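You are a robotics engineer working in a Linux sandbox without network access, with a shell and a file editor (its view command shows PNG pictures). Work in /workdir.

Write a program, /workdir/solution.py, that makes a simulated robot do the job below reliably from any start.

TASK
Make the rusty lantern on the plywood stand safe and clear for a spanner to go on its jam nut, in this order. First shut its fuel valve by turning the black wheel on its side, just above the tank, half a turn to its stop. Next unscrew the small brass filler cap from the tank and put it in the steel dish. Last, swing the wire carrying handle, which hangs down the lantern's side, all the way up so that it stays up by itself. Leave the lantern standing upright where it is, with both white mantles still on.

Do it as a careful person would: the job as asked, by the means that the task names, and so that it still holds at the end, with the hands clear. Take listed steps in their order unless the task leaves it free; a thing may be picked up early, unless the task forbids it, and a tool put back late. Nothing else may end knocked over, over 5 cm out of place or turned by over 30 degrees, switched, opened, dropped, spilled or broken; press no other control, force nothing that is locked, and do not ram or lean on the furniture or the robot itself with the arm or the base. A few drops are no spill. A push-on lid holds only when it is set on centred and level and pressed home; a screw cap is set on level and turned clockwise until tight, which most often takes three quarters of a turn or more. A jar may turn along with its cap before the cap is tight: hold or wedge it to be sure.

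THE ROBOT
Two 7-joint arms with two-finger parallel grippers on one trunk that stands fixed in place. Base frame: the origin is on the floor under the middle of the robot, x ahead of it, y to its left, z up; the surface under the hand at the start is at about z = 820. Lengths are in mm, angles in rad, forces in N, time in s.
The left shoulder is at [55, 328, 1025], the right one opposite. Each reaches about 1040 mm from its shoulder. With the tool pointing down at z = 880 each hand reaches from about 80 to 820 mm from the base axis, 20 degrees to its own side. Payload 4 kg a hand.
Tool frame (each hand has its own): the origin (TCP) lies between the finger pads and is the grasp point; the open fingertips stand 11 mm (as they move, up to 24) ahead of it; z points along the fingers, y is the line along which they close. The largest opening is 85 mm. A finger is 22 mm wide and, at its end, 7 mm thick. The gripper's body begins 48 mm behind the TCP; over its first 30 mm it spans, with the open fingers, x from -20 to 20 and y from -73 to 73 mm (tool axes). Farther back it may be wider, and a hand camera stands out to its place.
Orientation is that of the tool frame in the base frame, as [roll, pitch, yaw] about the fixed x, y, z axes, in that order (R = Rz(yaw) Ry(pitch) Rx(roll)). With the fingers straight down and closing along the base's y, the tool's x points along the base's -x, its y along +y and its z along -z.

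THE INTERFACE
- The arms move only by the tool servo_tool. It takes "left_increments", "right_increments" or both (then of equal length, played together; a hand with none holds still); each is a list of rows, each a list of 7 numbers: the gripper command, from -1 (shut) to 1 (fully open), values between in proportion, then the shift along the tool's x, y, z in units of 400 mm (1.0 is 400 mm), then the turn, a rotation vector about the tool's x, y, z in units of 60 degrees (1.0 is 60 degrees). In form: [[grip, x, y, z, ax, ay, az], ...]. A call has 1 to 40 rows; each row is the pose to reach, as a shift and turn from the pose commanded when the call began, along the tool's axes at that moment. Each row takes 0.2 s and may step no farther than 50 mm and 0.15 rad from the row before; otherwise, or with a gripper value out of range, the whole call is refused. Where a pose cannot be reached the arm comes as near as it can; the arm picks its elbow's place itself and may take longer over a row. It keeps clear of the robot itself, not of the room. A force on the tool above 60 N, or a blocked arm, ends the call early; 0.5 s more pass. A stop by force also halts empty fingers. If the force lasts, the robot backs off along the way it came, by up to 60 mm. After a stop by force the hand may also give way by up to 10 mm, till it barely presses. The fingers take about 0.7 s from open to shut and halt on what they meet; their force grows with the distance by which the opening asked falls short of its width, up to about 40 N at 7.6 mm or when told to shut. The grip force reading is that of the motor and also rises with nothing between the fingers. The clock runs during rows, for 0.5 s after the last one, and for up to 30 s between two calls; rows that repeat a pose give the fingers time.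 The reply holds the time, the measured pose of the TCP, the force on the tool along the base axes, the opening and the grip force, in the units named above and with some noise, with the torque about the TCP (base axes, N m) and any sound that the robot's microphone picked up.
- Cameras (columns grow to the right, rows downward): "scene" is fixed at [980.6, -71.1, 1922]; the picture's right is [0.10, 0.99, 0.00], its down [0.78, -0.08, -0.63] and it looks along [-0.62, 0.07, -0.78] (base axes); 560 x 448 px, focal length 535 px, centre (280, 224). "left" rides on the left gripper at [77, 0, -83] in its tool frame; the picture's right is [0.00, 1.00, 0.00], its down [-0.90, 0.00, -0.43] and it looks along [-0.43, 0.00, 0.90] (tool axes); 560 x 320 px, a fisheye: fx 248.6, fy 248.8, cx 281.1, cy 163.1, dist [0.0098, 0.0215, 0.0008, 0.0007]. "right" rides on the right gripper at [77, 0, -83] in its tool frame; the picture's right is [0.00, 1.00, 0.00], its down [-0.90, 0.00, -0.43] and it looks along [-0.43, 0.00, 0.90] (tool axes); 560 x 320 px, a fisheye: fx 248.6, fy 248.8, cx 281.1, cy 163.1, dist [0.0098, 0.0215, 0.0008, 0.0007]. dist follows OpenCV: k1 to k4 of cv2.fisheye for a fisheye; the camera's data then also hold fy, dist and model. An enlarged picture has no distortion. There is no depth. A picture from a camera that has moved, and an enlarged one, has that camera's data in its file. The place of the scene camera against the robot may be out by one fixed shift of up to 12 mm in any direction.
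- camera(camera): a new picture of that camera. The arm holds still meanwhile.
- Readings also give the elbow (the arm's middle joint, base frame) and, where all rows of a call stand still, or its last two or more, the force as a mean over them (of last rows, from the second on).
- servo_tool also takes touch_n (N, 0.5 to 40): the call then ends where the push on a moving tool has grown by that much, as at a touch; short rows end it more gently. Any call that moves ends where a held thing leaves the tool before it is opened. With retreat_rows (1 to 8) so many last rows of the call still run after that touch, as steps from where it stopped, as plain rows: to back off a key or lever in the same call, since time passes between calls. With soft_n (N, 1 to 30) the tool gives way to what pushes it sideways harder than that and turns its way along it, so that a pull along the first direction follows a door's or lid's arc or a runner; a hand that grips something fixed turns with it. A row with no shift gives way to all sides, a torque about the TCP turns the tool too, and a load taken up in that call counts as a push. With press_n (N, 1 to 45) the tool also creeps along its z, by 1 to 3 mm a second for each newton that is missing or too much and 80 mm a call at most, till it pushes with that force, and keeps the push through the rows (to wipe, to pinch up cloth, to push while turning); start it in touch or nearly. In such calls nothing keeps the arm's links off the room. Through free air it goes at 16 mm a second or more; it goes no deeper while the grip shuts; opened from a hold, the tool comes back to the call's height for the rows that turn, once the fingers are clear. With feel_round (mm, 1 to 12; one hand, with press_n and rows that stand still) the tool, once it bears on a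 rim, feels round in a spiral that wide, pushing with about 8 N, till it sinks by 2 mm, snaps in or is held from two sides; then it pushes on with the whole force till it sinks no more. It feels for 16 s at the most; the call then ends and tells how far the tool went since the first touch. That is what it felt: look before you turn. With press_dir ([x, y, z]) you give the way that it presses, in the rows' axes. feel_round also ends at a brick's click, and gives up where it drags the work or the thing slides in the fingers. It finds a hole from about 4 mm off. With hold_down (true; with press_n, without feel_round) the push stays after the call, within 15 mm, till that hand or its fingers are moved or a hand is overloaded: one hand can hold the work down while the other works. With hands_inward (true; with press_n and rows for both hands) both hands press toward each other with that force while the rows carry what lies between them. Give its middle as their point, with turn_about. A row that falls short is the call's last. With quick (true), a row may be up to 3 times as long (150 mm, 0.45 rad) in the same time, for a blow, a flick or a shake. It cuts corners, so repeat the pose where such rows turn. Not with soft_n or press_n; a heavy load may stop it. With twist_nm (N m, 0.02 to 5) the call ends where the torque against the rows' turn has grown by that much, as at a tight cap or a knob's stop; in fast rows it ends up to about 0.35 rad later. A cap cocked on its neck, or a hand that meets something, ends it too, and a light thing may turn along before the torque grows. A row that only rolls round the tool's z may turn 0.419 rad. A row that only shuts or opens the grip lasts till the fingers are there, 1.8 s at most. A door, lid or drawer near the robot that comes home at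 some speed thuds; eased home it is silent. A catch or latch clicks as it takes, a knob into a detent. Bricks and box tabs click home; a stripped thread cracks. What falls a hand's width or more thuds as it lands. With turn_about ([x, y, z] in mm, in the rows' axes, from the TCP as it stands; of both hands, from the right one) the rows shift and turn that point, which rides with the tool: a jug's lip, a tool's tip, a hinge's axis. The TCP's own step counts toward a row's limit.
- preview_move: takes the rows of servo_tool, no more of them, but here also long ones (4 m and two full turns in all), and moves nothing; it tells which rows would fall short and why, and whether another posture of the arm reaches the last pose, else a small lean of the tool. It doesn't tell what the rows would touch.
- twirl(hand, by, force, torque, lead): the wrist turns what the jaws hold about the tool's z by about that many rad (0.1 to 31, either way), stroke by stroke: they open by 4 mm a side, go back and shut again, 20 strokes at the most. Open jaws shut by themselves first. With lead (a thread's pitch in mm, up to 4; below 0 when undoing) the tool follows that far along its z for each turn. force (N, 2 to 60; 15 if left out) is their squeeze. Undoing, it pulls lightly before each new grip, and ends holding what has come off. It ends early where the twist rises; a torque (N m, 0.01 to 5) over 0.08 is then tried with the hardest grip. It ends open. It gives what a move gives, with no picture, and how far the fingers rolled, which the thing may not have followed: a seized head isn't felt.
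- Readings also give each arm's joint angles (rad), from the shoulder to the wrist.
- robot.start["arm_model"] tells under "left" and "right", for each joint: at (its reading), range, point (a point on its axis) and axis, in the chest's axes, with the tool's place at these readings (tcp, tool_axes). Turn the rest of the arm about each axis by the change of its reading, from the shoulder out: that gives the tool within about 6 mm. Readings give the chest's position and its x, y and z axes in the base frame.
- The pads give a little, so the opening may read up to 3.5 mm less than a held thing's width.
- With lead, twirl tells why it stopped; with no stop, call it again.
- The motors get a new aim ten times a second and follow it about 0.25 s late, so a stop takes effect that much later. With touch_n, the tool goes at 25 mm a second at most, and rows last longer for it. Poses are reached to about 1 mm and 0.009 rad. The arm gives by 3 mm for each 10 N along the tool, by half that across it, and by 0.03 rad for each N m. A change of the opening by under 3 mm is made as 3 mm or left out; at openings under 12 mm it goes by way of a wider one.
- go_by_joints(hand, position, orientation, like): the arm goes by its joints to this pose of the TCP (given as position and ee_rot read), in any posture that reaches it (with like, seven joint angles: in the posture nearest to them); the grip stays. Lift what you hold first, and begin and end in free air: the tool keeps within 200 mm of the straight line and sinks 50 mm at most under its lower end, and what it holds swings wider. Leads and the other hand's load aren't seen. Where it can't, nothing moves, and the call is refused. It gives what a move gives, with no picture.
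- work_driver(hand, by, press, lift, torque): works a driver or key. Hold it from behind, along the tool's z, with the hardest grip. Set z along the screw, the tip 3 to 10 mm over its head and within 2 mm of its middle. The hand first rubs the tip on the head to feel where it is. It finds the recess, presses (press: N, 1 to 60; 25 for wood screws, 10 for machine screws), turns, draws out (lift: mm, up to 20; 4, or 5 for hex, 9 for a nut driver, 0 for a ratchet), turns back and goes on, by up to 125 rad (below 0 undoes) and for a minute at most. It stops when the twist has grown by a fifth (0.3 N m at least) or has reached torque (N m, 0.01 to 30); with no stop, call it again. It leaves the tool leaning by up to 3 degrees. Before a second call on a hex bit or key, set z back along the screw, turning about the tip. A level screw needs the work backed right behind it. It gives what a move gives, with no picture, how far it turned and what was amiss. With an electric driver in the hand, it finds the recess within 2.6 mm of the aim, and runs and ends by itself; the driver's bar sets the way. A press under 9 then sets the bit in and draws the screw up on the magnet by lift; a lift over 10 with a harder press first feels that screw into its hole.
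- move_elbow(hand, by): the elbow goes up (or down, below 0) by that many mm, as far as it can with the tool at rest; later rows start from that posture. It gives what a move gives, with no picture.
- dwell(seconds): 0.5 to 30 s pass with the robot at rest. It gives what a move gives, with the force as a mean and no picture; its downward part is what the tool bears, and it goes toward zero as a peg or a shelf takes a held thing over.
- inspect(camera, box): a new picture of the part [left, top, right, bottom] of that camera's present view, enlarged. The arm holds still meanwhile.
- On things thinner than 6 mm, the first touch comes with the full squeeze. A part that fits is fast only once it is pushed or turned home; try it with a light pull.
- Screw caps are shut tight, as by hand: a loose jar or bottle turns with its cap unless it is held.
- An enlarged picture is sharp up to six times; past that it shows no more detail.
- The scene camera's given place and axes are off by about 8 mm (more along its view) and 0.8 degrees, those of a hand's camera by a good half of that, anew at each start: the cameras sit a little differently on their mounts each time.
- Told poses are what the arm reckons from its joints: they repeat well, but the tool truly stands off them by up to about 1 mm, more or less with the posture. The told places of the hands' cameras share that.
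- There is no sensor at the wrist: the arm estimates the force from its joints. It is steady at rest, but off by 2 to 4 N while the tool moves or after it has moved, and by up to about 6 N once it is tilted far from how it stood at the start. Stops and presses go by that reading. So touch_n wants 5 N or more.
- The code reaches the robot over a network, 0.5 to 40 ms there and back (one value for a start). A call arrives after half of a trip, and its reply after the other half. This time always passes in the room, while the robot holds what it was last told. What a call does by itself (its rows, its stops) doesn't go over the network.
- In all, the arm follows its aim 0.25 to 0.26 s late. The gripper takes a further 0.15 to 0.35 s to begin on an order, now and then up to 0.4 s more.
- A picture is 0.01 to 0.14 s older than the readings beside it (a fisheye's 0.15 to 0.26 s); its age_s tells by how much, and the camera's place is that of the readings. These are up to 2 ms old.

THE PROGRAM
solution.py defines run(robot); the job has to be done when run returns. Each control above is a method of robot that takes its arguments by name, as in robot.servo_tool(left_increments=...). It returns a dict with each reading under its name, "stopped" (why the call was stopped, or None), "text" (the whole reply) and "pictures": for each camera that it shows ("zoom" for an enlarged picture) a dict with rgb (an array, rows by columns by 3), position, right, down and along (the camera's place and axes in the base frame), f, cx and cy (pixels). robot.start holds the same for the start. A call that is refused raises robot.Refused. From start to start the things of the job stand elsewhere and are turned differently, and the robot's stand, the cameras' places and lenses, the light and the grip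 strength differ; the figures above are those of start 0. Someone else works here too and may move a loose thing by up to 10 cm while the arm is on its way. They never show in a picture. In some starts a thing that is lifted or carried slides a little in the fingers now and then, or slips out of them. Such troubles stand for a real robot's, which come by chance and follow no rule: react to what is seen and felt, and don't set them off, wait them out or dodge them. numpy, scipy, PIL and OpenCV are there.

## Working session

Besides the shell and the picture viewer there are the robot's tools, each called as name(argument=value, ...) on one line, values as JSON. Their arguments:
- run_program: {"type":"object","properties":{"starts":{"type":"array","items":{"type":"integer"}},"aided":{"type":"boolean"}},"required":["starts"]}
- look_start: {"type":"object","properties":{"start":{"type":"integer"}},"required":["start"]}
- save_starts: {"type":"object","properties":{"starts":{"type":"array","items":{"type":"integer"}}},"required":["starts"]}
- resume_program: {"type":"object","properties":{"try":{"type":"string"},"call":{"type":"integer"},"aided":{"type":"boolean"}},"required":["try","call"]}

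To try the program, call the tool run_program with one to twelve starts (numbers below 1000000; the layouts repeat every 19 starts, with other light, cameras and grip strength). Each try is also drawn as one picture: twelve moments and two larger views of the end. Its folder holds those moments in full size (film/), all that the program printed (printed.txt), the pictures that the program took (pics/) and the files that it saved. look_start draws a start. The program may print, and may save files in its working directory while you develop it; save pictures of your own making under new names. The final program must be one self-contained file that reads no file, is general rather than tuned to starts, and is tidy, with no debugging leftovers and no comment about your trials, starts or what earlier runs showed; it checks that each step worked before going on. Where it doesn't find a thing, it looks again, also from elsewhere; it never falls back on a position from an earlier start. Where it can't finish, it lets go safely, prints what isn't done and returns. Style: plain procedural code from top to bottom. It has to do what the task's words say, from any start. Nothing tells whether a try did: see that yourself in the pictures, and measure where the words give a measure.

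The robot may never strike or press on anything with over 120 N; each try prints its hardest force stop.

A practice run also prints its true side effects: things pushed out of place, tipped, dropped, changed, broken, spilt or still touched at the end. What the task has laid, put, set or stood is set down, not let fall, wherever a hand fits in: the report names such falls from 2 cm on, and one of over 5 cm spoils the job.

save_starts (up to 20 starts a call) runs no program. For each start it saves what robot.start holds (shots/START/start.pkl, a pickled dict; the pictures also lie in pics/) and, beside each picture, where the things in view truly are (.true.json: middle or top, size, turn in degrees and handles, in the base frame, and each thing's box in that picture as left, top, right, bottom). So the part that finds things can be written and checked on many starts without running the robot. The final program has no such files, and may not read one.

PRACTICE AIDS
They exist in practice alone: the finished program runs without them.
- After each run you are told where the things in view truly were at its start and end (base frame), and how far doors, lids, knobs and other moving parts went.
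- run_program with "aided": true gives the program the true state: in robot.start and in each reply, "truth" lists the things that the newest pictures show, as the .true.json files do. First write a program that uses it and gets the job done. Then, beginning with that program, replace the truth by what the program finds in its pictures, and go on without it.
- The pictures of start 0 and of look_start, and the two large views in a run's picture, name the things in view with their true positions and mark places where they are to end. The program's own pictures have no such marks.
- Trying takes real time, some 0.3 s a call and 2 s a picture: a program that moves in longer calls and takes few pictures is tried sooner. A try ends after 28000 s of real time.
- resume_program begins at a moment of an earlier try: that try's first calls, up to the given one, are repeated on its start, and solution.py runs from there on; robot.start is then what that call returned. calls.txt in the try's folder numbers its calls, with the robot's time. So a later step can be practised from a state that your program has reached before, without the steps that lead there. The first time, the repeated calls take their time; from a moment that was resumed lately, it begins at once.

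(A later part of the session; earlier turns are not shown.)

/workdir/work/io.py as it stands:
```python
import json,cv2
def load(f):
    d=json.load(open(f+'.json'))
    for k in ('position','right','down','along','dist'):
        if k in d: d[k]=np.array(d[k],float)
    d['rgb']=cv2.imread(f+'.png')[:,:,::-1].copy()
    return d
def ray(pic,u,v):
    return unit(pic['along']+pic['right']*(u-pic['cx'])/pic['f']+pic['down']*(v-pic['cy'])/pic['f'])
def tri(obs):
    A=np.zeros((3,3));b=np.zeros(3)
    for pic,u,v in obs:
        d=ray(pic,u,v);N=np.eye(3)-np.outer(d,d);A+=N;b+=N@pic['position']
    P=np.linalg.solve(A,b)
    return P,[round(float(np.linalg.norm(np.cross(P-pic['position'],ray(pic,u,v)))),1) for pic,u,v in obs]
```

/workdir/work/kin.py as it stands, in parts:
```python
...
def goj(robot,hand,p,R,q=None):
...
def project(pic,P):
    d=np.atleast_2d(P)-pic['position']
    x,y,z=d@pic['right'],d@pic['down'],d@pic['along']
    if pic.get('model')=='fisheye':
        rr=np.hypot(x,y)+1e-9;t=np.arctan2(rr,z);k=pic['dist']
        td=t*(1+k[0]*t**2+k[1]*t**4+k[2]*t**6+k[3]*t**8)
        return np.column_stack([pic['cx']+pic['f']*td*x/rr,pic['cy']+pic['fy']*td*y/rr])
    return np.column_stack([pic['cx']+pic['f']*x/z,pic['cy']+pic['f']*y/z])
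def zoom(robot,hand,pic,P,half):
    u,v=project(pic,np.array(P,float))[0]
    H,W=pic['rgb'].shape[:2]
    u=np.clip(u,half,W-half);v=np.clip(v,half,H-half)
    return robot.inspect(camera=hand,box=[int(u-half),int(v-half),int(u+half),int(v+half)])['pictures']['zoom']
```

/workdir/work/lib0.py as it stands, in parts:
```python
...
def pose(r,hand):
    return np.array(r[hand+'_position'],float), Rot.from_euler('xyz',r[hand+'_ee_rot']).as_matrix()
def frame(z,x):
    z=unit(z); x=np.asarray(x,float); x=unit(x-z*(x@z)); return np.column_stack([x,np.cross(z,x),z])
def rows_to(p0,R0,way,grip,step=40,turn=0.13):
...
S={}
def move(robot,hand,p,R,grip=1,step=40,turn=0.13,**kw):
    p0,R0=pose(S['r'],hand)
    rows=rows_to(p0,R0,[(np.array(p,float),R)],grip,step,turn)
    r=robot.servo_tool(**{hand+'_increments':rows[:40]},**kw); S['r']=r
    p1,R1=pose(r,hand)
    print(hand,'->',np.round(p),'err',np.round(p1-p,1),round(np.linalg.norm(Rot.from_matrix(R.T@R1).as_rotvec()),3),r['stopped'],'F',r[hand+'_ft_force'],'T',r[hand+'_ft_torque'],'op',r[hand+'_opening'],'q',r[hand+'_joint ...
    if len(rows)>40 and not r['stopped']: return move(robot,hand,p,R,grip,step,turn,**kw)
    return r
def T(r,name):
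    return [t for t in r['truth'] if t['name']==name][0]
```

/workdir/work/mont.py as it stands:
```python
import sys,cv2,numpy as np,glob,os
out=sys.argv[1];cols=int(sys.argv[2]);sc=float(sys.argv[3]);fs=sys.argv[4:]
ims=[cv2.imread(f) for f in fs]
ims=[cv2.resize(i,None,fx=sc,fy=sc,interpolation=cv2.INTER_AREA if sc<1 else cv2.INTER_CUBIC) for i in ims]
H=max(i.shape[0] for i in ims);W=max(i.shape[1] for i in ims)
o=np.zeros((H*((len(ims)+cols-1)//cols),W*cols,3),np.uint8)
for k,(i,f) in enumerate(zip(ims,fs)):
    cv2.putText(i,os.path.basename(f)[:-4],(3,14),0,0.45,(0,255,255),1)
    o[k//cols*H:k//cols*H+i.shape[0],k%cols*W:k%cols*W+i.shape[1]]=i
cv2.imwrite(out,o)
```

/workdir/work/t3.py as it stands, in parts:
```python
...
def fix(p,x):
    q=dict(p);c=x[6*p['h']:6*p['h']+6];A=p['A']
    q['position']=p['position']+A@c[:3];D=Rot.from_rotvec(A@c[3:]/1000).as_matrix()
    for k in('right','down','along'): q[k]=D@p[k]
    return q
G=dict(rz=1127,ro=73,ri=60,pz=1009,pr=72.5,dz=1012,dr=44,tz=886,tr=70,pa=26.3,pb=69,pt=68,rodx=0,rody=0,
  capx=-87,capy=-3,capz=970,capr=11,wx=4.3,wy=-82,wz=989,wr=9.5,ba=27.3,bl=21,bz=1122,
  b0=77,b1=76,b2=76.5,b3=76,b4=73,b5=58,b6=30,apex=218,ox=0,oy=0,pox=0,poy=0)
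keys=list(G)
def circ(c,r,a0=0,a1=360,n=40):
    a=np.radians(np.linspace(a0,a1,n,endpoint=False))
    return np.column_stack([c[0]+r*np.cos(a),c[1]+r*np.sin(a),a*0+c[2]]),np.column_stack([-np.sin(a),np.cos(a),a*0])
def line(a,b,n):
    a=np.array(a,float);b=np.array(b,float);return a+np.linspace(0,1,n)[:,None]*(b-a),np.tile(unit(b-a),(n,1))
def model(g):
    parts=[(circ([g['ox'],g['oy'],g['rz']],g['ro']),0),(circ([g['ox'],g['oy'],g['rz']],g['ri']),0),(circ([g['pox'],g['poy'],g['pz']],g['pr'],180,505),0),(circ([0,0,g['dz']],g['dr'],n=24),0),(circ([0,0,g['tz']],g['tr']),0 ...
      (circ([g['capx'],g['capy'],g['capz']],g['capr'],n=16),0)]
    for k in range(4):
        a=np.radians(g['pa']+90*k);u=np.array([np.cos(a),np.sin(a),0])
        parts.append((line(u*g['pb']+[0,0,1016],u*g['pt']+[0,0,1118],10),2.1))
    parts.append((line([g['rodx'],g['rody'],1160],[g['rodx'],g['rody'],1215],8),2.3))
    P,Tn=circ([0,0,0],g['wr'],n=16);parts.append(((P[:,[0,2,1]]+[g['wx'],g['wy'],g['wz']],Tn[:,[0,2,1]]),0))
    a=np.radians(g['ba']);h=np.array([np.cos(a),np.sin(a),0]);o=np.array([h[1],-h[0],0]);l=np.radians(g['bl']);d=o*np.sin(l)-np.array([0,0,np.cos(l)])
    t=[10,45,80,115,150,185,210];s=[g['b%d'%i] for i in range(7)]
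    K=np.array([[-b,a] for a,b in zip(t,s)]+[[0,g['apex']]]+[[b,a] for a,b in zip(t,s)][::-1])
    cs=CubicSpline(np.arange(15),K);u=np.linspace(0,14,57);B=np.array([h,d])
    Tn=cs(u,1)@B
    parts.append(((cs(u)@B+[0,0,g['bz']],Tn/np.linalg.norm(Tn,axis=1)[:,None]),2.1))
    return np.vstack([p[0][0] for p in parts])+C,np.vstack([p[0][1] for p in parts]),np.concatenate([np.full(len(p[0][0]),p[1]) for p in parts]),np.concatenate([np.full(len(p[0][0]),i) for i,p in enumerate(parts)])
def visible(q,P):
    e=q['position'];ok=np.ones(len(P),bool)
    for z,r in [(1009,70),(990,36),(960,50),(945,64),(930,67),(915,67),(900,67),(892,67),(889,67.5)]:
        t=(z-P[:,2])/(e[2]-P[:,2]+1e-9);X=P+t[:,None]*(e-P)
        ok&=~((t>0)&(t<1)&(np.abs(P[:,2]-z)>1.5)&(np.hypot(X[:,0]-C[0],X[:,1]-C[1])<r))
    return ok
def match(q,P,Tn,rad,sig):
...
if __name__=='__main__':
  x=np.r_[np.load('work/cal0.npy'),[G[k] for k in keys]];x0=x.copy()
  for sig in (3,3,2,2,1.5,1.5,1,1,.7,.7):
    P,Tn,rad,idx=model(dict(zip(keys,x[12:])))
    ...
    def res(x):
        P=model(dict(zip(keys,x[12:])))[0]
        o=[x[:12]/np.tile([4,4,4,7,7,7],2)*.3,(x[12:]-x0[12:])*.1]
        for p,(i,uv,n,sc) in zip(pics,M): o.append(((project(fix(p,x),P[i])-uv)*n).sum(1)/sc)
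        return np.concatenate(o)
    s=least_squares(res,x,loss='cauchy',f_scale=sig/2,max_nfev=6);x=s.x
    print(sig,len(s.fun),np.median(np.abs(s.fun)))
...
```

View /workdir/work/m.png

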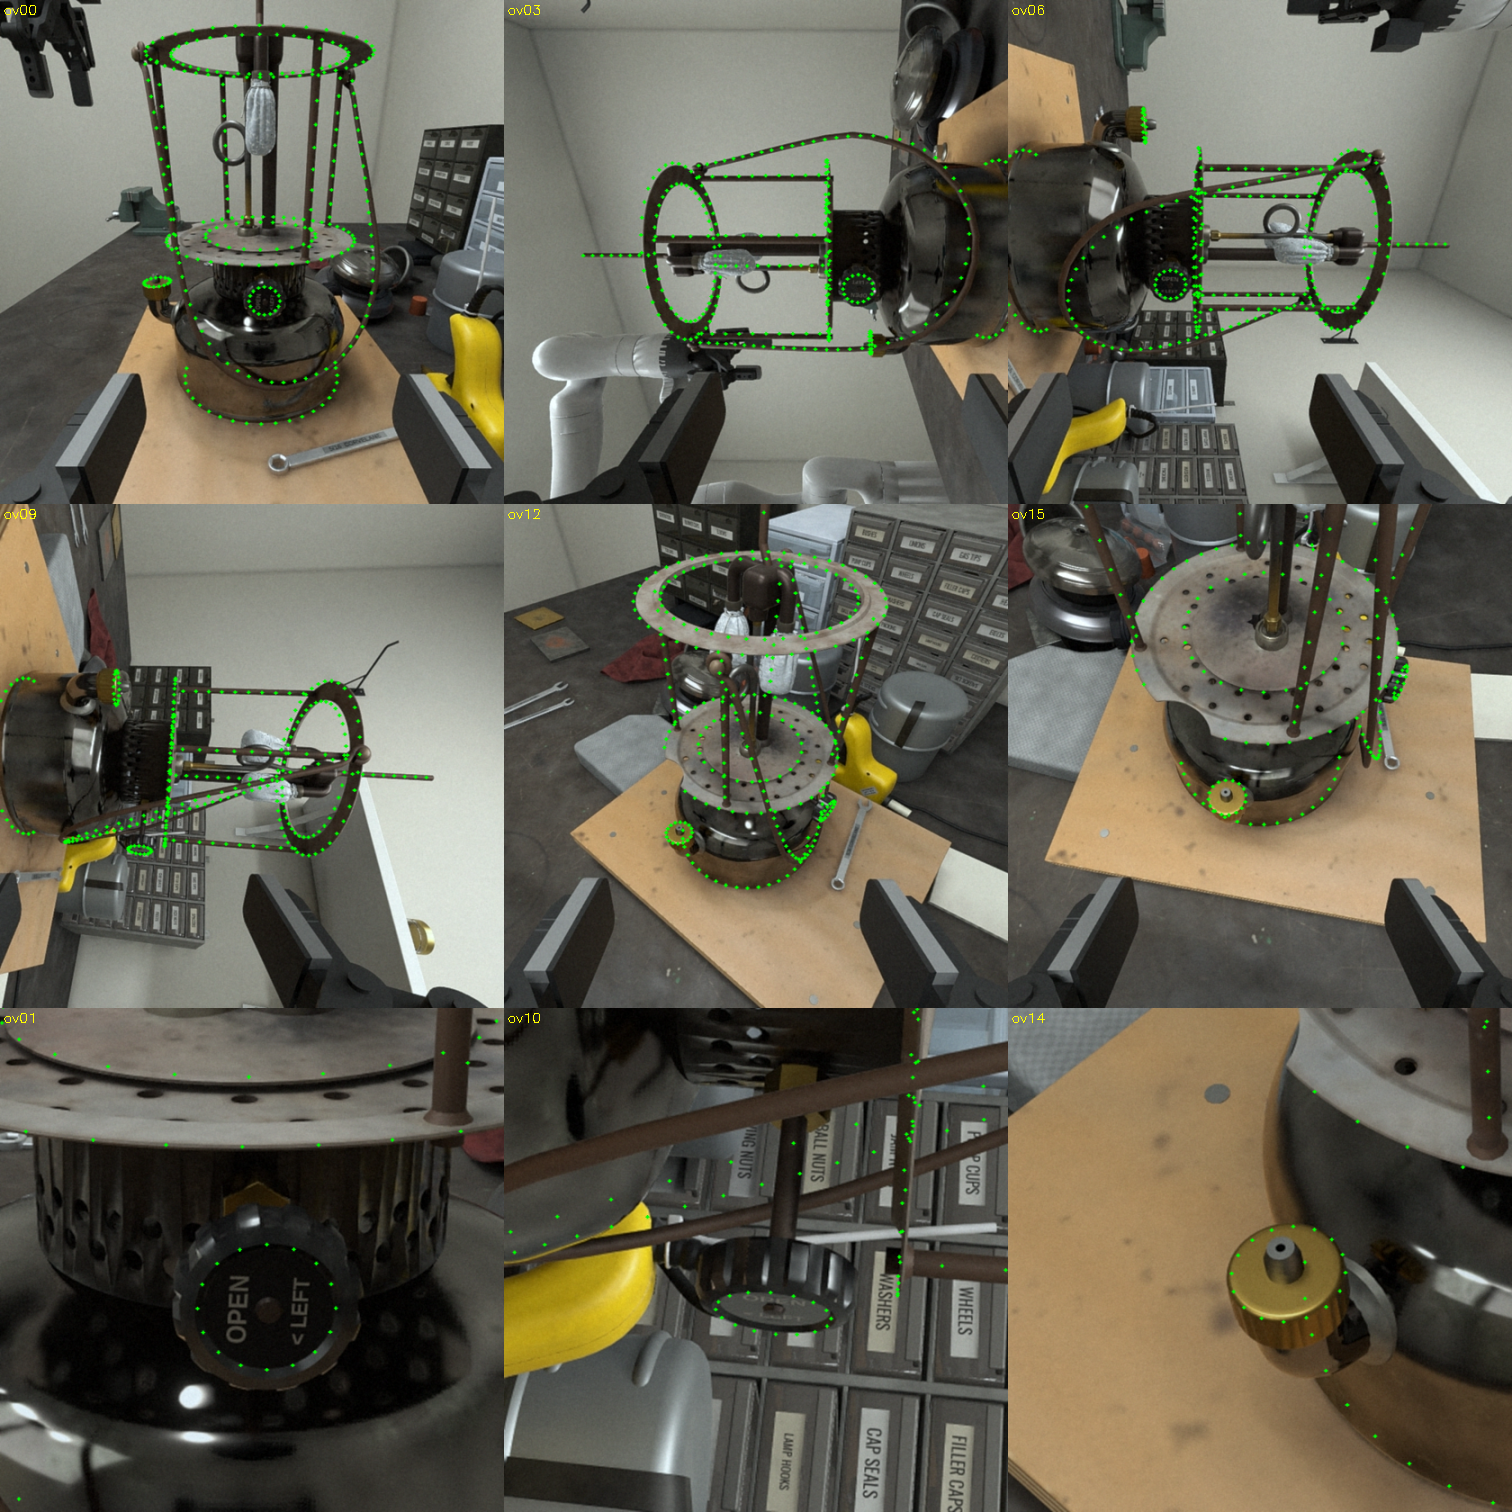

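```bash
cd /workdir && python3 - <<'E'
s=open('work/t3.py').read()
s=s.replace("G=dict(rz=1127,ro=73,ri=60,pz=1009,pr=72.5,dz=1012,dr=44,tz=886,tr=70,pa=26.3,pb=69,pt=68,","G=dict(rz=1124.5,ro=71.5,ri=57.5,pz=1008.3,pr=72.5,dz=1011,dr=41,tz=886,tr=69,pa=27,pb=67.4,pt=67,")
s=s.replace("b0=77,b1=76,b2=76.5,b3=76,b4=73,b5=58,b6=30,apex=218","b0=77,b1=79,b2=81,b3=83,b4=78,b5=61,b6=31,apex=218,n0=0,n1=0,n2=0,n3=0,n4=0,n5=0,n6=0,n7=0")
s=s.replace("K=np.array([[-b,a] for a,b in zip(t,s)]+[[0,g['apex']]]+[[b,a] for a,b in zip(t,s)][::-1])","nn=[g['n%d'%i] for i in range(7)];K=np.array([[-b,a,c] for a,b,c in zip(t,s,nn)]+[[0,g['apex'],g['n7']]]+[[b,a,c] for a,b,c in zip(t,s,nn)][::-1])")
s=s.replace("B=np.array([h,d])","B=np.array([h,d,np.cross(d,h)])")
s=s.replace("x=np.r_[np.load('work/cal0.npy'),","x=np.r_[[-3.45,-2.28,4.99,3.07,0,5.45,-6.25,-2.3,8,2.7,10,1.3],")
s=s.replace("(x[12:]-x0[12:])*.1]","(x[12:]-x0[12:])*np.array([10 if k in('bz','bl','tz') else .1 for k in keys])]")
s=s.replace("(3,3,2,2,1.5,1.5,1,1,.7,.7)","(2,2,2,1.5,1.5,1,1,1,.7,.7,.5,.5)")
s=s.replace("loss='cauchy',f_scale=sig/2","loss=lambda z:np.where(np.arange(len(z))<len(x),np.array([z,z*0+1,z*0]),np.array([np.log1p(z),1/(1+z),-1/(1+z)**2])),f_scale=sig/2")
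open('work/t3.py','w').write(s)
E
time python3 work/t3.py; python3 work/mont.py work/m.png 3 1 work/ov{00,03,09,12,15,18}.png
```

```text
2 4386 0.7507753397945718
2 4478 0.7090467857510299
2 4500 0.6936235200549787
1.5 4455 0.6067587799539632
1.5 4447 0.5857740111950763
1 4324 0.5279184706127984
1 4329 0.5219229988823444
1 4348 0.5099709109016477
0.7 4147 0.4465411054205681
0.7 4157 0.4488626919171146
0.5 3858 0.3768088186810046
0.5 3848 0.3729324514385941
[-2.97 -2.49  5.7   3.14 -2.11  4.1  -5.18 -3.09 11.31  0.25  7.34 -0.94]
{'rz': 1124.7, 'ro': 70.9, 'ri': 56.1, 'pz': 1008.7, 'pr': 72.4, 'dz': 1009.1, 'dr': 43.2, 'tz': 886.0, 'tr': 71.7, 'pa': 27.4, 'pb': 67.1, 'pt': 66.5, 'rodx': 0.1, 'rody': -0.3, 'capx': -86.5, 'capy': -3.0, 'capz': 969.8, 'capr': 10.7, 'wx': 2.4, 'wy': -82.0, 'wz': 988.7, 'wr': 9.2, 'ba': 26.3, 'bl': 21.0, 'bz': 1122.0, 'b0': 74.4, 'b1': 74.2, 'b2': 77.2, 'b3': 79.9, 'b4': 75.9, 'b5': 57.9, 'b6': 25.1, 'apex': 217.7, 'n0': -0.3, 'n1': 1.3, 'n2': 0.2, 'n3': -0.7, 'n4': -0.1, 'n5': -0.3, 'n6': 1.3, 'n7': -2.6, 'ox': 0.0, 'oy': -0.2, 'pox': -0.3, 'poy': -0.4}
real	0m21.834s
user	0m27.652s
sys	0m0.466s
```

View /workdir/work/m.png

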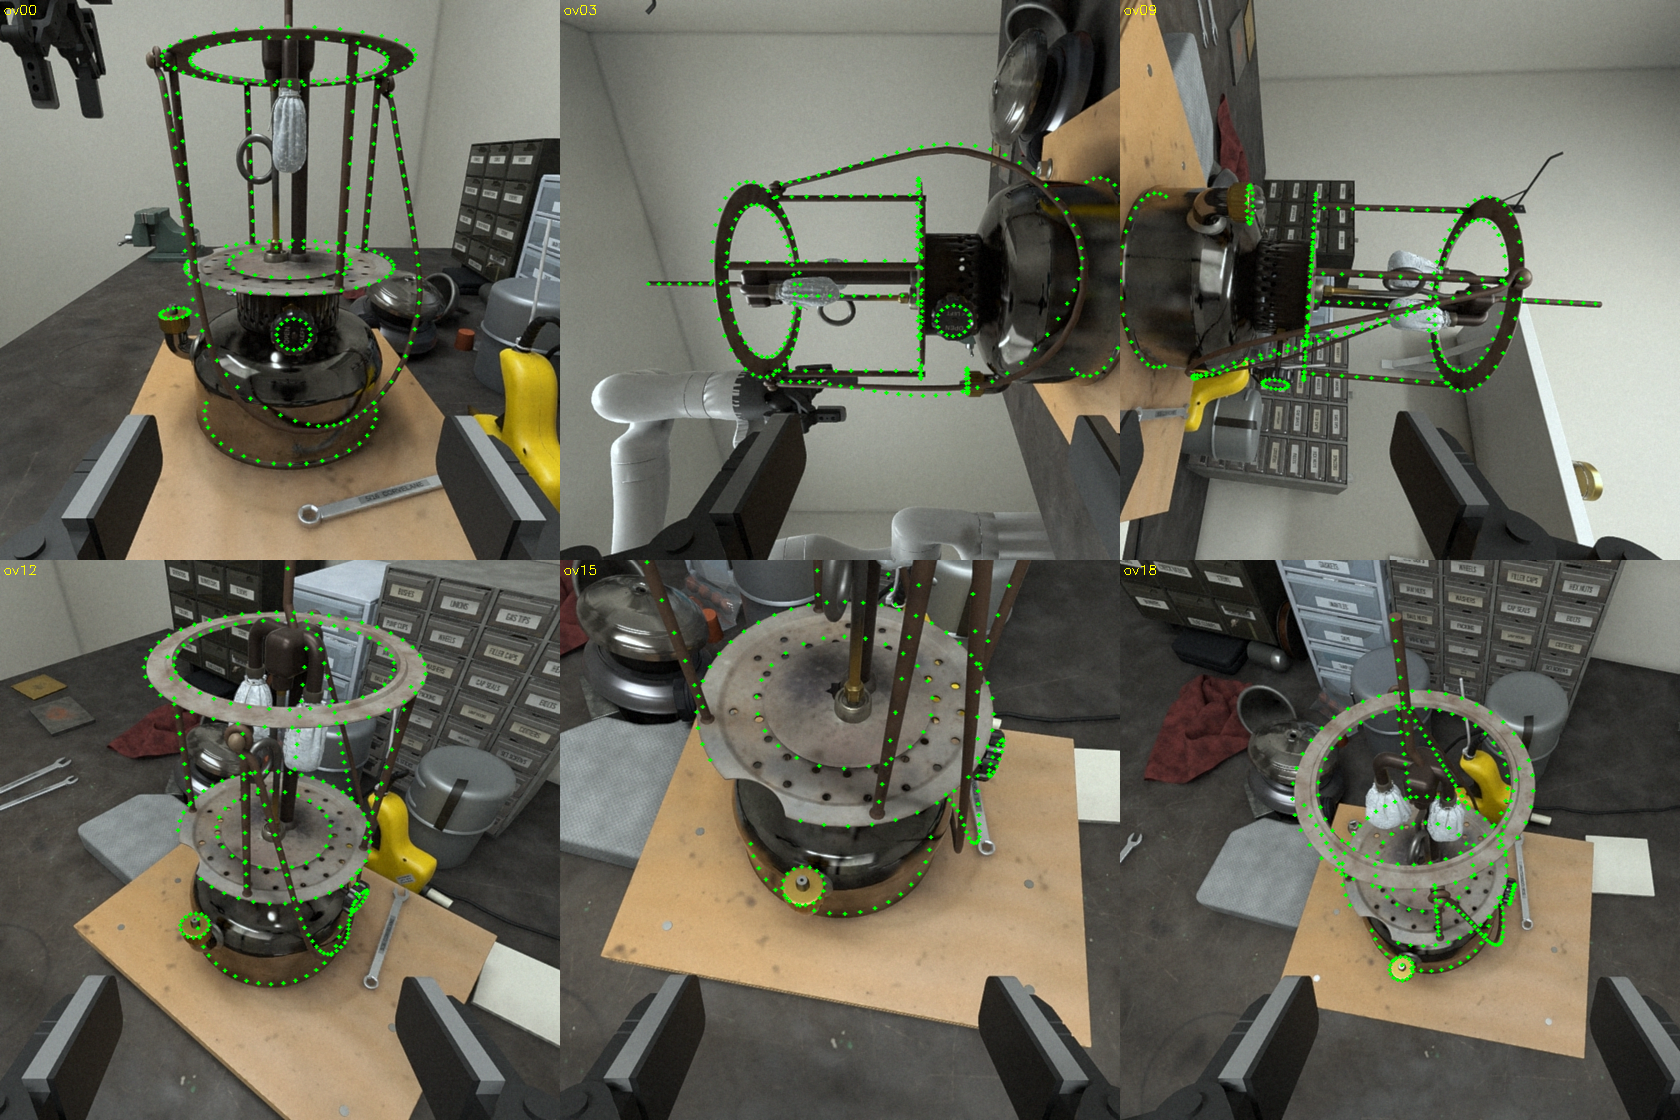

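```bash
cd /workdir && cat > work/t4.py <<'E'
src=open('work/t3.py').read().split("if __name__")[0]
exec(src)
from scipy.sparse import lil_matrix
# per-view jitter
vid={};
for p in pics: p['v']=vid.setdefault((p['h'],tuple(p['position'])),len(vid))
NV=len(vid)
G=dict(rz=1124.7,ro=71,ri=56.1,pz=1008.7,pr=72.4,dz=1010.5,dr=39,tz=886,tr=75,pa=27.2,pb=67.1,pt=66.5,rodx=0,rody=0,capx=-86.5,capy=-3,capz=969.8,capr=10.7,wx=3,wy=-82,wz=988.7,wr=9.2)
tt=np.array([8,40,80,115,145,170,195,210]);ss=np.array([75,75,77,80,77,68,48,25.])
BT=np.r_[tt,218,tt[::-1]];BS=np.r_[-ss,0,ss[::-1]]
BN=np.r_[[0,-2,-4,-6,-6,-6,-5,-3],-2,np.zeros(8)]
a=np.radians(27);h=np.array([np.cos(a),np.sin(a),0]);o=np.array([h[1],-h[0],0]);l=np.radians(21);d=o*np.sin(l)-np.array([0,0,np.cos(l)]);nrm=o*np.cos(l)+np.array([0,0,np.sin(l)])
for i in range(17): G['s%d'%i]=BS[i];G['t%d'%i]=BT[i];G['n%d'%i]=BN[i]
keys=list(G)
def model(g):
    parts=[(circ([0,0,g['rz']],g['ro']),0),(circ([0,0,g['rz']],g['ri']),0),(circ([0,0,g['pz']],g['pr'],180,505),0),(circ([0,0,g['dz']],g['dr'],n=24),0),(circ([0,0,g['tz']],g['tr']),0),
      (circ([g['capx'],g['capy'],g['capz']],g['capr'],n=16),0)]
    for k in range(4):
        a=np.radians(g['pa']+90*k);u=np.array([np.cos(a),np.sin(a),0])
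        parts.append((line(u*g['pb']+[0,0,1016],u*g['pt']+[0,0,1118],10),2.1))
    parts.append((line([g['rodx'],g['rody'],1160],[g['rodx'],g['rody'],1215],8),2.3))
    P,Tn=circ([0,0,0],g['wr'],n=16);parts.append(((P[:,[0,2,1]]+[g['wx'],g['wy'],g['wz']],Tn[:,[0,2,1]]),0))
    K=np.array([[g['s%d'%i],g['t%d'%i],g['n%d'%i]] for i in range(17)])
    cs=CubicSpline(np.arange(17),K);u=np.linspace(0,16,81);B=np.array([h,d,nrm])
    Tn=cs(u,1)@B
    parts.append(((cs(u)@B+[0,0,1122],Tn/np.linalg.norm(Tn,axis=1)[:,None]),2.1))
    return np.vstack([p[0][0] for p in parts])+C,np.vstack([p[0][1] for p in parts]),np.concatenate([np.full(len(p[0][0]),p[1]) for p in parts]),np.concatenate([np.full(len(p[0][0]),i) for i,p in enumerate(parts)])
NG=len(keys)
def fix2(p,x):
    q=fix(p,x);j=x[12+NG+6*p['v']:][:6];q['position']=q['position']+j[:3];D=Rot.from_rotvec(j[3:]/1000).as_matrix()
    for k in('right','down','along'): q[k]=D@q[k]
    return q
x=np.r_[[-3,-2.5,5.,3.1,-2,4.1,-5.2,-3.1,8,0.3,7.3,-1],[G[k] for k in keys],np.zeros(6*NV)];x0=x.copy()
pw=np.r_[.5/np.tile([4,4,4,7,7,7],2),[10 if k=='tz' else (1 if k[0]=='t' and k[1].isdigit() and 2<=abs(int(k[1:])-8) else .15) for k in keys],np.tile([2,2,2,1,1,1],NV)]
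x0[:12]=0
for sig in (3,3,2,2,2,1.5,1.5,1,1,1,.7,.7,.5,.5):
    P,Tn,rad,idx=model(dict(zip(keys,x[12:])))
    M=[match(fix2(p,x),P,Tn,rad,sig) for p in pics]
    def res(x):
        P=model(dict(zip(keys,x[12:])))[0]
        return np.concatenate([((project(fix2(p,x),P[i])-uv)*n).sum(1)/sc for p,(i,uv,n,sc) in zip(pics,M)])
    r=res(x);J=np.column_stack([(res(x+np.eye(len(x))[k]*.01)-r)/.01 for k in range(len(x))]);dx=np.zeros(len(x))
    for it in range(5):
        w=1/(1+((r+J@dx)/(sig/2))**2)
        dx=-np.linalg.solve(J.T@(J*w[:,None])+np.diag(pw**2),J.T@(w*r)+pw**2*(x-x0))
    x=x+dx;print(sig,len(r),np.median(np.abs(r)))
g=dict(zip(keys,x[12:]))
print(x[:12]);print({k:round(float(v),1) for k,v in list(g.items())[:22]});print(x[12+NG:].reshape(-1,6))
print(np.array([[g['s%d'%i],g['t%d'%i],g['n%d'%i]] for i in range(17)]).round(1).tolist())
pickle.dump(x,open('work/geo.pkl','wb'))
P=model(g)[0]
for k,p in enumerate(pics):
    im=p['rgb'][:,:,::-1].copy();q=fix2(p,x)
    for u,v in project(q,P[visible(q,P)]): cv2.circle(im,(int(u*4-2),int(v*4-2)),5,(0,255,0),-1,cv2.LINE_AA,2)
    cv2.imwrite(f'work/ov{k:02d}.png',im)
E
time python3 work/t4.py; python3 work/mont.py work/m.png 3 1 work/ov{00,03,09,12,15,10}.png
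```

```text
3 4992 1.1249999999999942
3 5043 0.37500000000001493
2 4994 0.4999999999999874
2 5002 0.25000000000002415
2 4996 0.2500000000000168
1.5 4935 0.3749999999999981
1.5 4932 0.3749999999999977
1 4854 0.37499999999998146
1 4849 0.25000000000001676
1 4854 0.25000000000001593
0.7 4744 0.2625000000000034
0.7 4741 0.26250000000000184
0.5 4575 0.24999999999999817
0.5 4565 0.24999999999999975
[-2.01 -1.61  5.    6.06 -4.59 -2.9  -3.76 -2.89  9.7  -1.39  2.45 -3.38]
{'rz': 1124.7, 'ro': 71.1, 'ri': 56.9, 'pz': 1008.3, 'pr': 72.8, 'dz': 1008.6, 'dr': 42.8, 'tz': 886.0, 'tr': 76.0, 'pa': 27.5, 'pb': 67.3, 'pt': 66.9, 'rodx': 0.2, 'rody': 0.1, 'capx': -86.9, 'capy': -3.2, 'capz': 969.2, 'capr': 10.7, 'wx': 3.6, 'wy': -82.4, 'wz': 989.2, 'wr': 9.2}
[[ 0.8   0.15  0.4   0.57 -0.19 -0.94]
 [ 0.55  0.2   0.24  0.25 -0.18 -0.5 ]
 [ 1.18  0.17  0.5   0.44  0.17 -1.32]
 [ 0.05  0.02  0.23  0.18  0.07 -0.03]
 [ 0.09  0.05  0.1   0.08  0.02 -0.09]
 [ 0.51 -0.18 -0.3  -0.34 -0.12 -0.53]
 [ 0.    0.    0.04  0.05  0.   -0.  ]
 [ 0.67 -0.39 -0.73 -0.78  0.64 -0.83]
 [ 0.14 -0.38 -0.37 -0.27  0.29 -0.39]
 [-0.45  0.24 -0.13 -0.08  0.3   0.3 ]
 [-0.11 -0.36 -0.18 -0.36  0.21 -0.21]
 [-0.07 -0.08 -0.19 -0.17  0.31 -0.06]
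 [ 0.01 -0.04  0.04 -0.02 -0.02 -0.02]
 [-0.03 -0.09 -0.02 -0.09  0.03 -0.04]
 [-0.35  0.62 -0.11  0.58  0.54  0.49]
 [-0.08  0.3  -0.04  0.44  0.13  0.17]
 [-0.28  0.07 -0.01  0.1   0.47  0.09]
 [ 0.13 -0.22 -0.18 -0.2   0.08 -0.04]
 [-0.29  0.23  0.06  0.35  0.43  0.22]
 [-0.29  0.06  0.05  0.16  0.29  0.14]
 [ 0.49 -0.29 -0.09 -0.41 -0.41 -0.34]
 [ 0.17 -0.04  0.05 -0.02 -0.11 -0.16]
 [ 0.63  0.38  0.24  0.75 -0.47 -0.76]
 [ 0.47 -0.23  0.93  1.11 -0.08 -0.62]
 [ 0.64 -0.45 -0.25 -0.54 -0.16 -0.83]
 [ 0.22  0.05 -0.24  0.16  0.02  0.12]
 [-0.19  0.18  0.13 -0.11  0.06 -0.17]]
[[-75.1, 8.0, 2.5], [-74.9, 40.0, 0.9], [-74.8, 80.0, -2.5], [-74.8, 115.0, -5.5], [-73.3, 144.9, -8.0], [-68.0, 170.4, -8.2], [-46.6, 194.7, -4.2], [-21.5, 212.4, -3.0], [2.6, 216.3, -4.5], [20.2, 213.6, -0.6], [46.8, 194.8, 3.2], [67.0, 170.1, 1.7], [75.0, 144.9, 4.1], [78.2, 115.0, 3.1], [75.5, 80.0, 4.1], [74.9, 40.0, 2.2], [74.6, 8.0, -0.2]]
real	0m20.526s
user	0m22.549s
sys	0m0.399s
```

View /workdir/work/m.png

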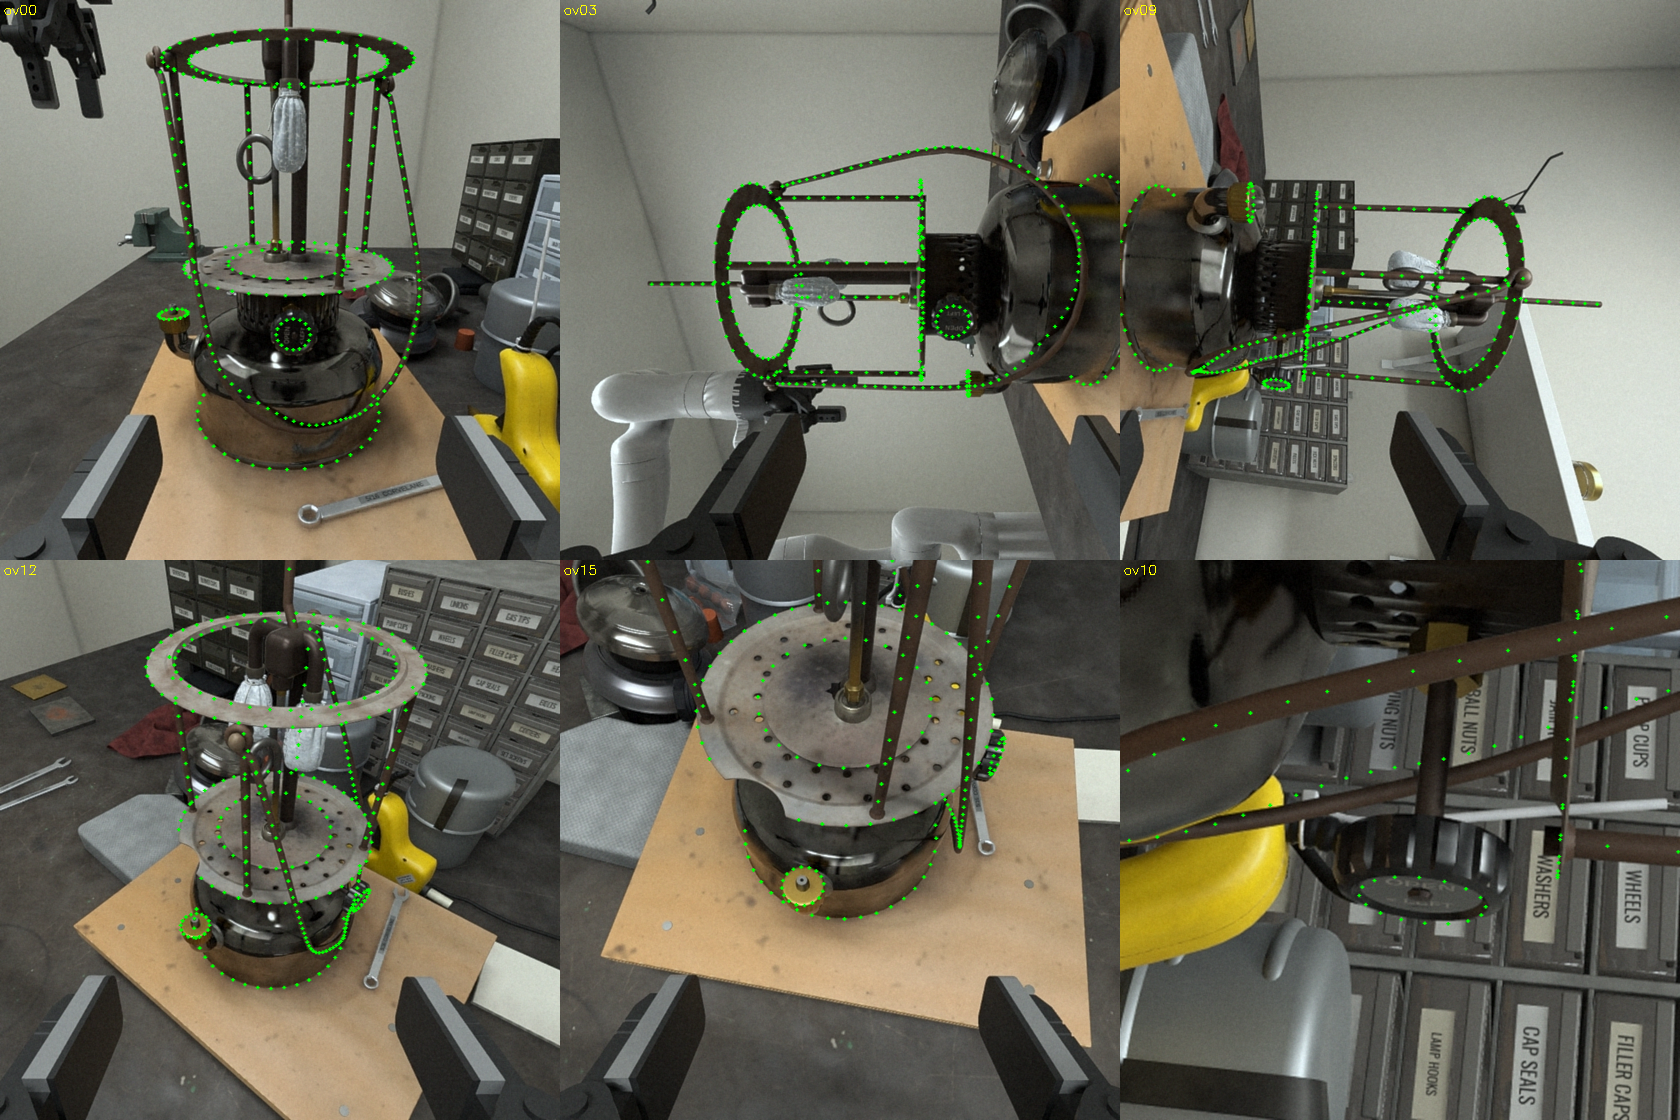

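```bash
cd /workdir && cat >> work/lib0.py <<'E'
import warnings; warnings.filterwarnings('ignore')
def show(r,hand='right'):
    print('  t',r['time_s'],'stop',r['stopped'],'F',r[hand+'_ft_force'],'T',r[hand+'_ft_torque'],'op',r[hand+'_opening'],'gf',r[hand+'_grip_force'])
def tr(robot,cam='right'):
    r=robot.camera(camera=cam);o={}
    for t in r['truth']:
        if t['name'] in('fuel valve wheel','pressure lantern','filler cap','lantern bail'): o[t['name']]=(t['centre'],t.get('now',t.get('yaw')),t.get('tilt'))
    print('     ',' | '.join(f'{k.split()[-1]} {v}' for k,v in sorted(o.items())))
    return r
def g(op): return op/42.5-1
def grip(robot,v,hand='right',n=2):
    r=robot.servo_tool(**{hand+'_increments':[[v,0,0,0,0,0,0]]*n});S['r']=r;show(r,hand);return r
def path(robot,way,gr,hand='right',step=40,turn=0.13,**kw):
    r=robot.servo_tool(**{hand+'_increments':rows_to(*pose(S['r'],hand),way,gr,step,turn)},**kw);S['r']=r;show(r,hand)
    print('     err',np.round(pose(r,hand)[0]-way[-1][0],1),np.round(np.degrees(Rot.from_matrix(way[-1][1].T@pose(r,hand)[1]).as_rotvec()),1),r[hand+'_joint angles'])
    return r
def aim(az,pitch):
    az,pitch=np.radians([az,pitch]);return np.array([np.cos(az)*np.cos(pitch),np.sin(az)*np.cos(pitch),-np.sin(pitch)])
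def roll(R,t): return R@Rot.from_rotvec([0,0,np.radians(t)]).as_matrix()
E
cat work/lib0.py work/kin.py > solution.py; cat >> solution.py <<'E'
def run(robot):
    S['r']=robot.start
    C=np.array([600,150,0.])
    move(robot,'left',[250,560,1150],pose(S['r'],'left')[1])
    a=aim(93,0);W=C+[0,0,989]-a*99
    R0=frame(a,[0,0,1])
    goj(robot,'right',W-a*100,R0,np.array([-0.37,1.13,-0.66,1.48,1.99,-1.14,-0.74]))
    move(robot,'right',W-a*50,roll(R0,-95),g(38))
    move(robot,'right',W,roll(R0,-95),g(38),step=10,touch_n=8)
    grip(robot,-1)
    r=tr(robot);zoom(robot,'right',r['pictures']['right'],W+a*20,45)
    for t in [-75,-50,-25,0,25,50,70,80,85,90,95,100]:
        r=path(robot,[(W,roll(R0,t))],-1,turn=0.08)
        if t%50==0 or t>70: tr(robot)
    grip(robot,g(38))
    p,R=pose(S['r'],'right')
    move(robot,'right',p-a*70,R,g(38))
    tr(robot)
    move(robot,'right',p-a*120,roll(R0,0),g(38))
    tr(robot)
E
```

```text
(no output)
```

run_program(starts=[0], aided=true)

```text
start 0: the program ran to its end; ended at 45 s after 32 calls; force stops 0; side effects: none; picture: runs/007_start0/film.png
truly, at the start (base frame, mm): fuel valve wheel middle [604.0, 74.0, 989.0], turned to 180.0 degrees (shut 0.0, open 180.0); pressure lantern middle [590.0, 150.0, 1052.0], turned -90.0 degrees; parts dish top [300.0, -294.0, 834.0], turned 110.0 degrees; lantern bail middle [620.0, 108.0, 1003.0], turned to -0.0 degrees (shut 0.0, open 160.0); lantern mantle middle [601.0, 174.0, 1089.0], turned -90.0 degrees; filler cap middle [513.0, 147.0, 968.0], turned -90.0 degrees; looped generator tube middle [580.0, 146.0, 1069.0], turned -90.0 degrees; steel parts dish middle [300.0, -294.0, 841.0], turned 110.0 degrees; lantern mantle middle [601.0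, 131.0, 1088.0], turned -90.0 degrees; generator jam nut middle [592.0, 144.0, 1023.0], turned to 0.0 degrees (shut 0.0, open 1440.0); pump plunger middle [480.0, -250.0, 830.0], slid to 0.0 (shut 0.0, open 90.0); lighter trigger middle [524.0, -259.0, 829.0], slid to -0.0 (shut 0.0, open 9.0); brass hand pump middle [480.0, -180.0, 830.0], turned 90.0 degrees; long gas lighter middle [536.0, -283.0, 829.0], turned -90.0 degrees; hard foam pad middle [630.0, 372.0, 840.0], turned -90.0 degrees; wire brush middle [400.0, -570.0, 840.0], turned -82.0 degrees
truly, at the end (base frame, mm): fuel valve wheel middle [605.0, 73.0, 989.0], turned to -0.0 degrees (shut 0.0, open 180.0); pressure lantern middle [590.0, 150.0, 1052.0], turned -89.0 degrees; parts dish top [300.0, -294.0, 834.0], turned 110.0 degrees; lantern bail middle [620.0, 108.0, 1003.0], turned to -0.0 degrees (shut 0.0, open 160.0); five-sixteenths spanner middle [670.0, 54.0, 887.0], turned 18.0 degrees; generator jam nut middle [592.0, 143.0, 1023.0], turned to 0.0 degrees (shut 0.0, open 1440.0); glue drip tile middle [760.0, -80.0, 823.0], turned -78.0 degrees; lantern mantle middle [601.0, 130.0, 1088.0], turned -89.0 degrees; looped generator tube middle [580.0, 145.0, 1069.0], turned -89.0 degrees; right mantle holder middle [601.0, 129.0, 1112.0], turned to 0.0 degrees (shut 0.0, open 8.0); plywood work stand middle [600.0, 131.0, 852.0], turned -84.0 degrees; filler cap middle [513.0, 145.0, 968.0], turned -89.0 degrees; brass hand pump middle [480.0, -180.0, 830.0], turned 90.0 degrees; long gas lighter middle [536.0, -283.0, 829.0], turned -90.0 degrees; lantern mantle middle [600.0, 174.0, 1089.0], turned -89.0 degrees; lighter trigger middle [524.0, -259.0, 829.0], slid to -0.0 (shut 0.0,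 open 9.0)
truly, parts that move: fuel valve wheel turns from 0 (shut) to 180 (open) degrees: 180 at the start, -0 to 180 on the way, -0 at the end; lantern bail turns from 0 (shut) to 160 (open) degrees: -0 at the start, -0 to -0 on the way, -0 at the end; generator jam nut turns from 0 (shut) to 1440 (open) degrees: 0 at the start, 0 to 0 on the way, 0 at the end; pump plunger slides from 0 (shut) to 90 (open) mm: 0 at the start, 0 to 0 on the way, 0 at the end; lighter trigger slides from 0 (shut) to 9 (open) mm: -0 at the start, -0 to -0 on the way, -0 at the end; cable tie tail turns from 0 (shut) to -80 (open) degrees: -0 at the start, -0 to -0 on the way, -0 at the end; glue gun trigger turns from 0 (shut) to 16 (open) degrees: -0 at the start, -0 to -0 on the way, -0 at the end; stove case handle turns from 0 (shut) to 90 (open) degrees: -0 at the start, -0 to -0 on the way, -0 at the end
39, -0.05, 0.52] op 26.0 gf 39.6
     err [-0.2  0.1 -0.1] [ 0.  -0.3  0.3] [-0.136, 1.133, -0.501, 1.377, 1.84, -1.203, -2.128]
      cap ([514.0, 147.0, 969.0], -89.0, 0) | wheel ([606.0, 74.0, 990.0], 4.3, None) | bail ([621.0, 109.0, 1003.0], -0.0, None) | lantern ([590.0, 151.0, 1052.0], -89.0, 0)
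  t 35.3 stop None F [2.4, 1.2, 0.1] T [-0.58, -0.06, 0.69] op 26.0 gf 39.8
     err [0.3 0.5 0.2] [-0.2 -0.2 -0.2] [-0.141, 1.134, -0.517, 1.377, 1.85, -1.189, -2.21]
      cap ([514.0, 147.0, 969.0], -89.0, 0) | wheel ([606.0, 75.0, 990.0], -0.0, None) | bail ([622.0, 110.0, 1003.0], -0.0, None) | lantern ([591.0, 151.0, 1052.0], -89.0, 0)
  t 37.0 stop None F [1.7, -0.7, 4.6] T [-0.35, -0.64, 0.58] op 26.0 gf 39.8
     err [-0.7 -0.3  1. ] [ 0.8  0.  -1. ] [-0.143, 1.141, -0.515, 1.382, 1.836, -1.201, -2.267]
      cap ([515.0, 149.0, 973.0], -91.0, 2) | wheel ([606.0, 74.0, 991.0], -0.0, None) | bail ([622.0, 108.0, 1004.0], -0.0, None) | lantern ([594.0, 150.0, 1055.0], -91.0, 2)
  t 38.0 stop None F [0.7, -1.6, 5.5] T [-0.41, -0.45, 0.57] op 26.0 gf 39.6
     err [-0.1 -0.8 -0.4] [0.2 0.  0.1] [-0.138, 1.134, -0.499, 1.382, 1.833, -1.204, -2.379]
      cap ([513.0, 145.0, 969.0], -89.0, 0) | wheel ([605.0, 73.0, 989.0], -0.0, None) | bail ([620.0, 108.0, 1003.0], -0.0, None) | lantern ([590.0, 149.0, 1052.0], -89.0, 0)
  t 39.0 stop None F [-0.1, -1.7, 4.9] T [-0.4, -0.36, 0.36] op 26.0 gf 39.8
     err [ 0.8 -0.6 -0.4] [-0.1  0.2  0.2] [-0.133, 1.127, -0.489, 1.382, 1.826, -1.204, -2.468]
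      cap ([513.0, 145.0, 968.0], -89.0, 0) | wheel ([605.0, 73.0, 989.0], -0.0, None) | bail ([620.0, 108.0, 1003.0], -0.0, None) | lantern ([590.0, 149.0, 1052.0], -89.0, 0)
  t 40.4 stop None F [0.8, 1.4, 1.1] T [-0.22, -0.03, 0.32] op 38.5 gf 0.1
right -> [609. -18. 988.] err [ 0.4 -1.4  0.7] 0.004 None F [2.1, 0.6, -0.2] T [0.05, 0.01, 0.5] op 38.5 q [-0.232, 1.11, -0.442, 1.393, 1.888, -1.311, -2.499] elb [424.2, -423.1, 1213.9]
      cap ([513.0, 145.0, 968.0], -89.0, 0) | wheel ([605.0, 73.0, 989.0], -0.0, None) | bail ([620.0, 108.0, 1003.0], -0.0, None) | lantern ([590.0, 150.0, 1052.0], -89.0, 0)
right -> [612. -68. 988.] err [ 0.1  0.6 -0.6] 0.0 None F [1.4, -0.5, 1.1] T [-0.17, -0.08, 0.29] op 38.5 q [-0.408, 1.182, -0.644, 1.363, 2.107, -1.253, -0.824] elb [414.0, -489.9, 1188.1]
      cap ([513.0, 145.0, 968.0], -89.0, 0) | wheel ([605.0, 73.0, 989.0], -0.0, None) | bail ([620.0, 108.0, 1003.0], -0.0, None) | lantern ([590.0, 150.0, 1052.0], -89.0, 0)
```

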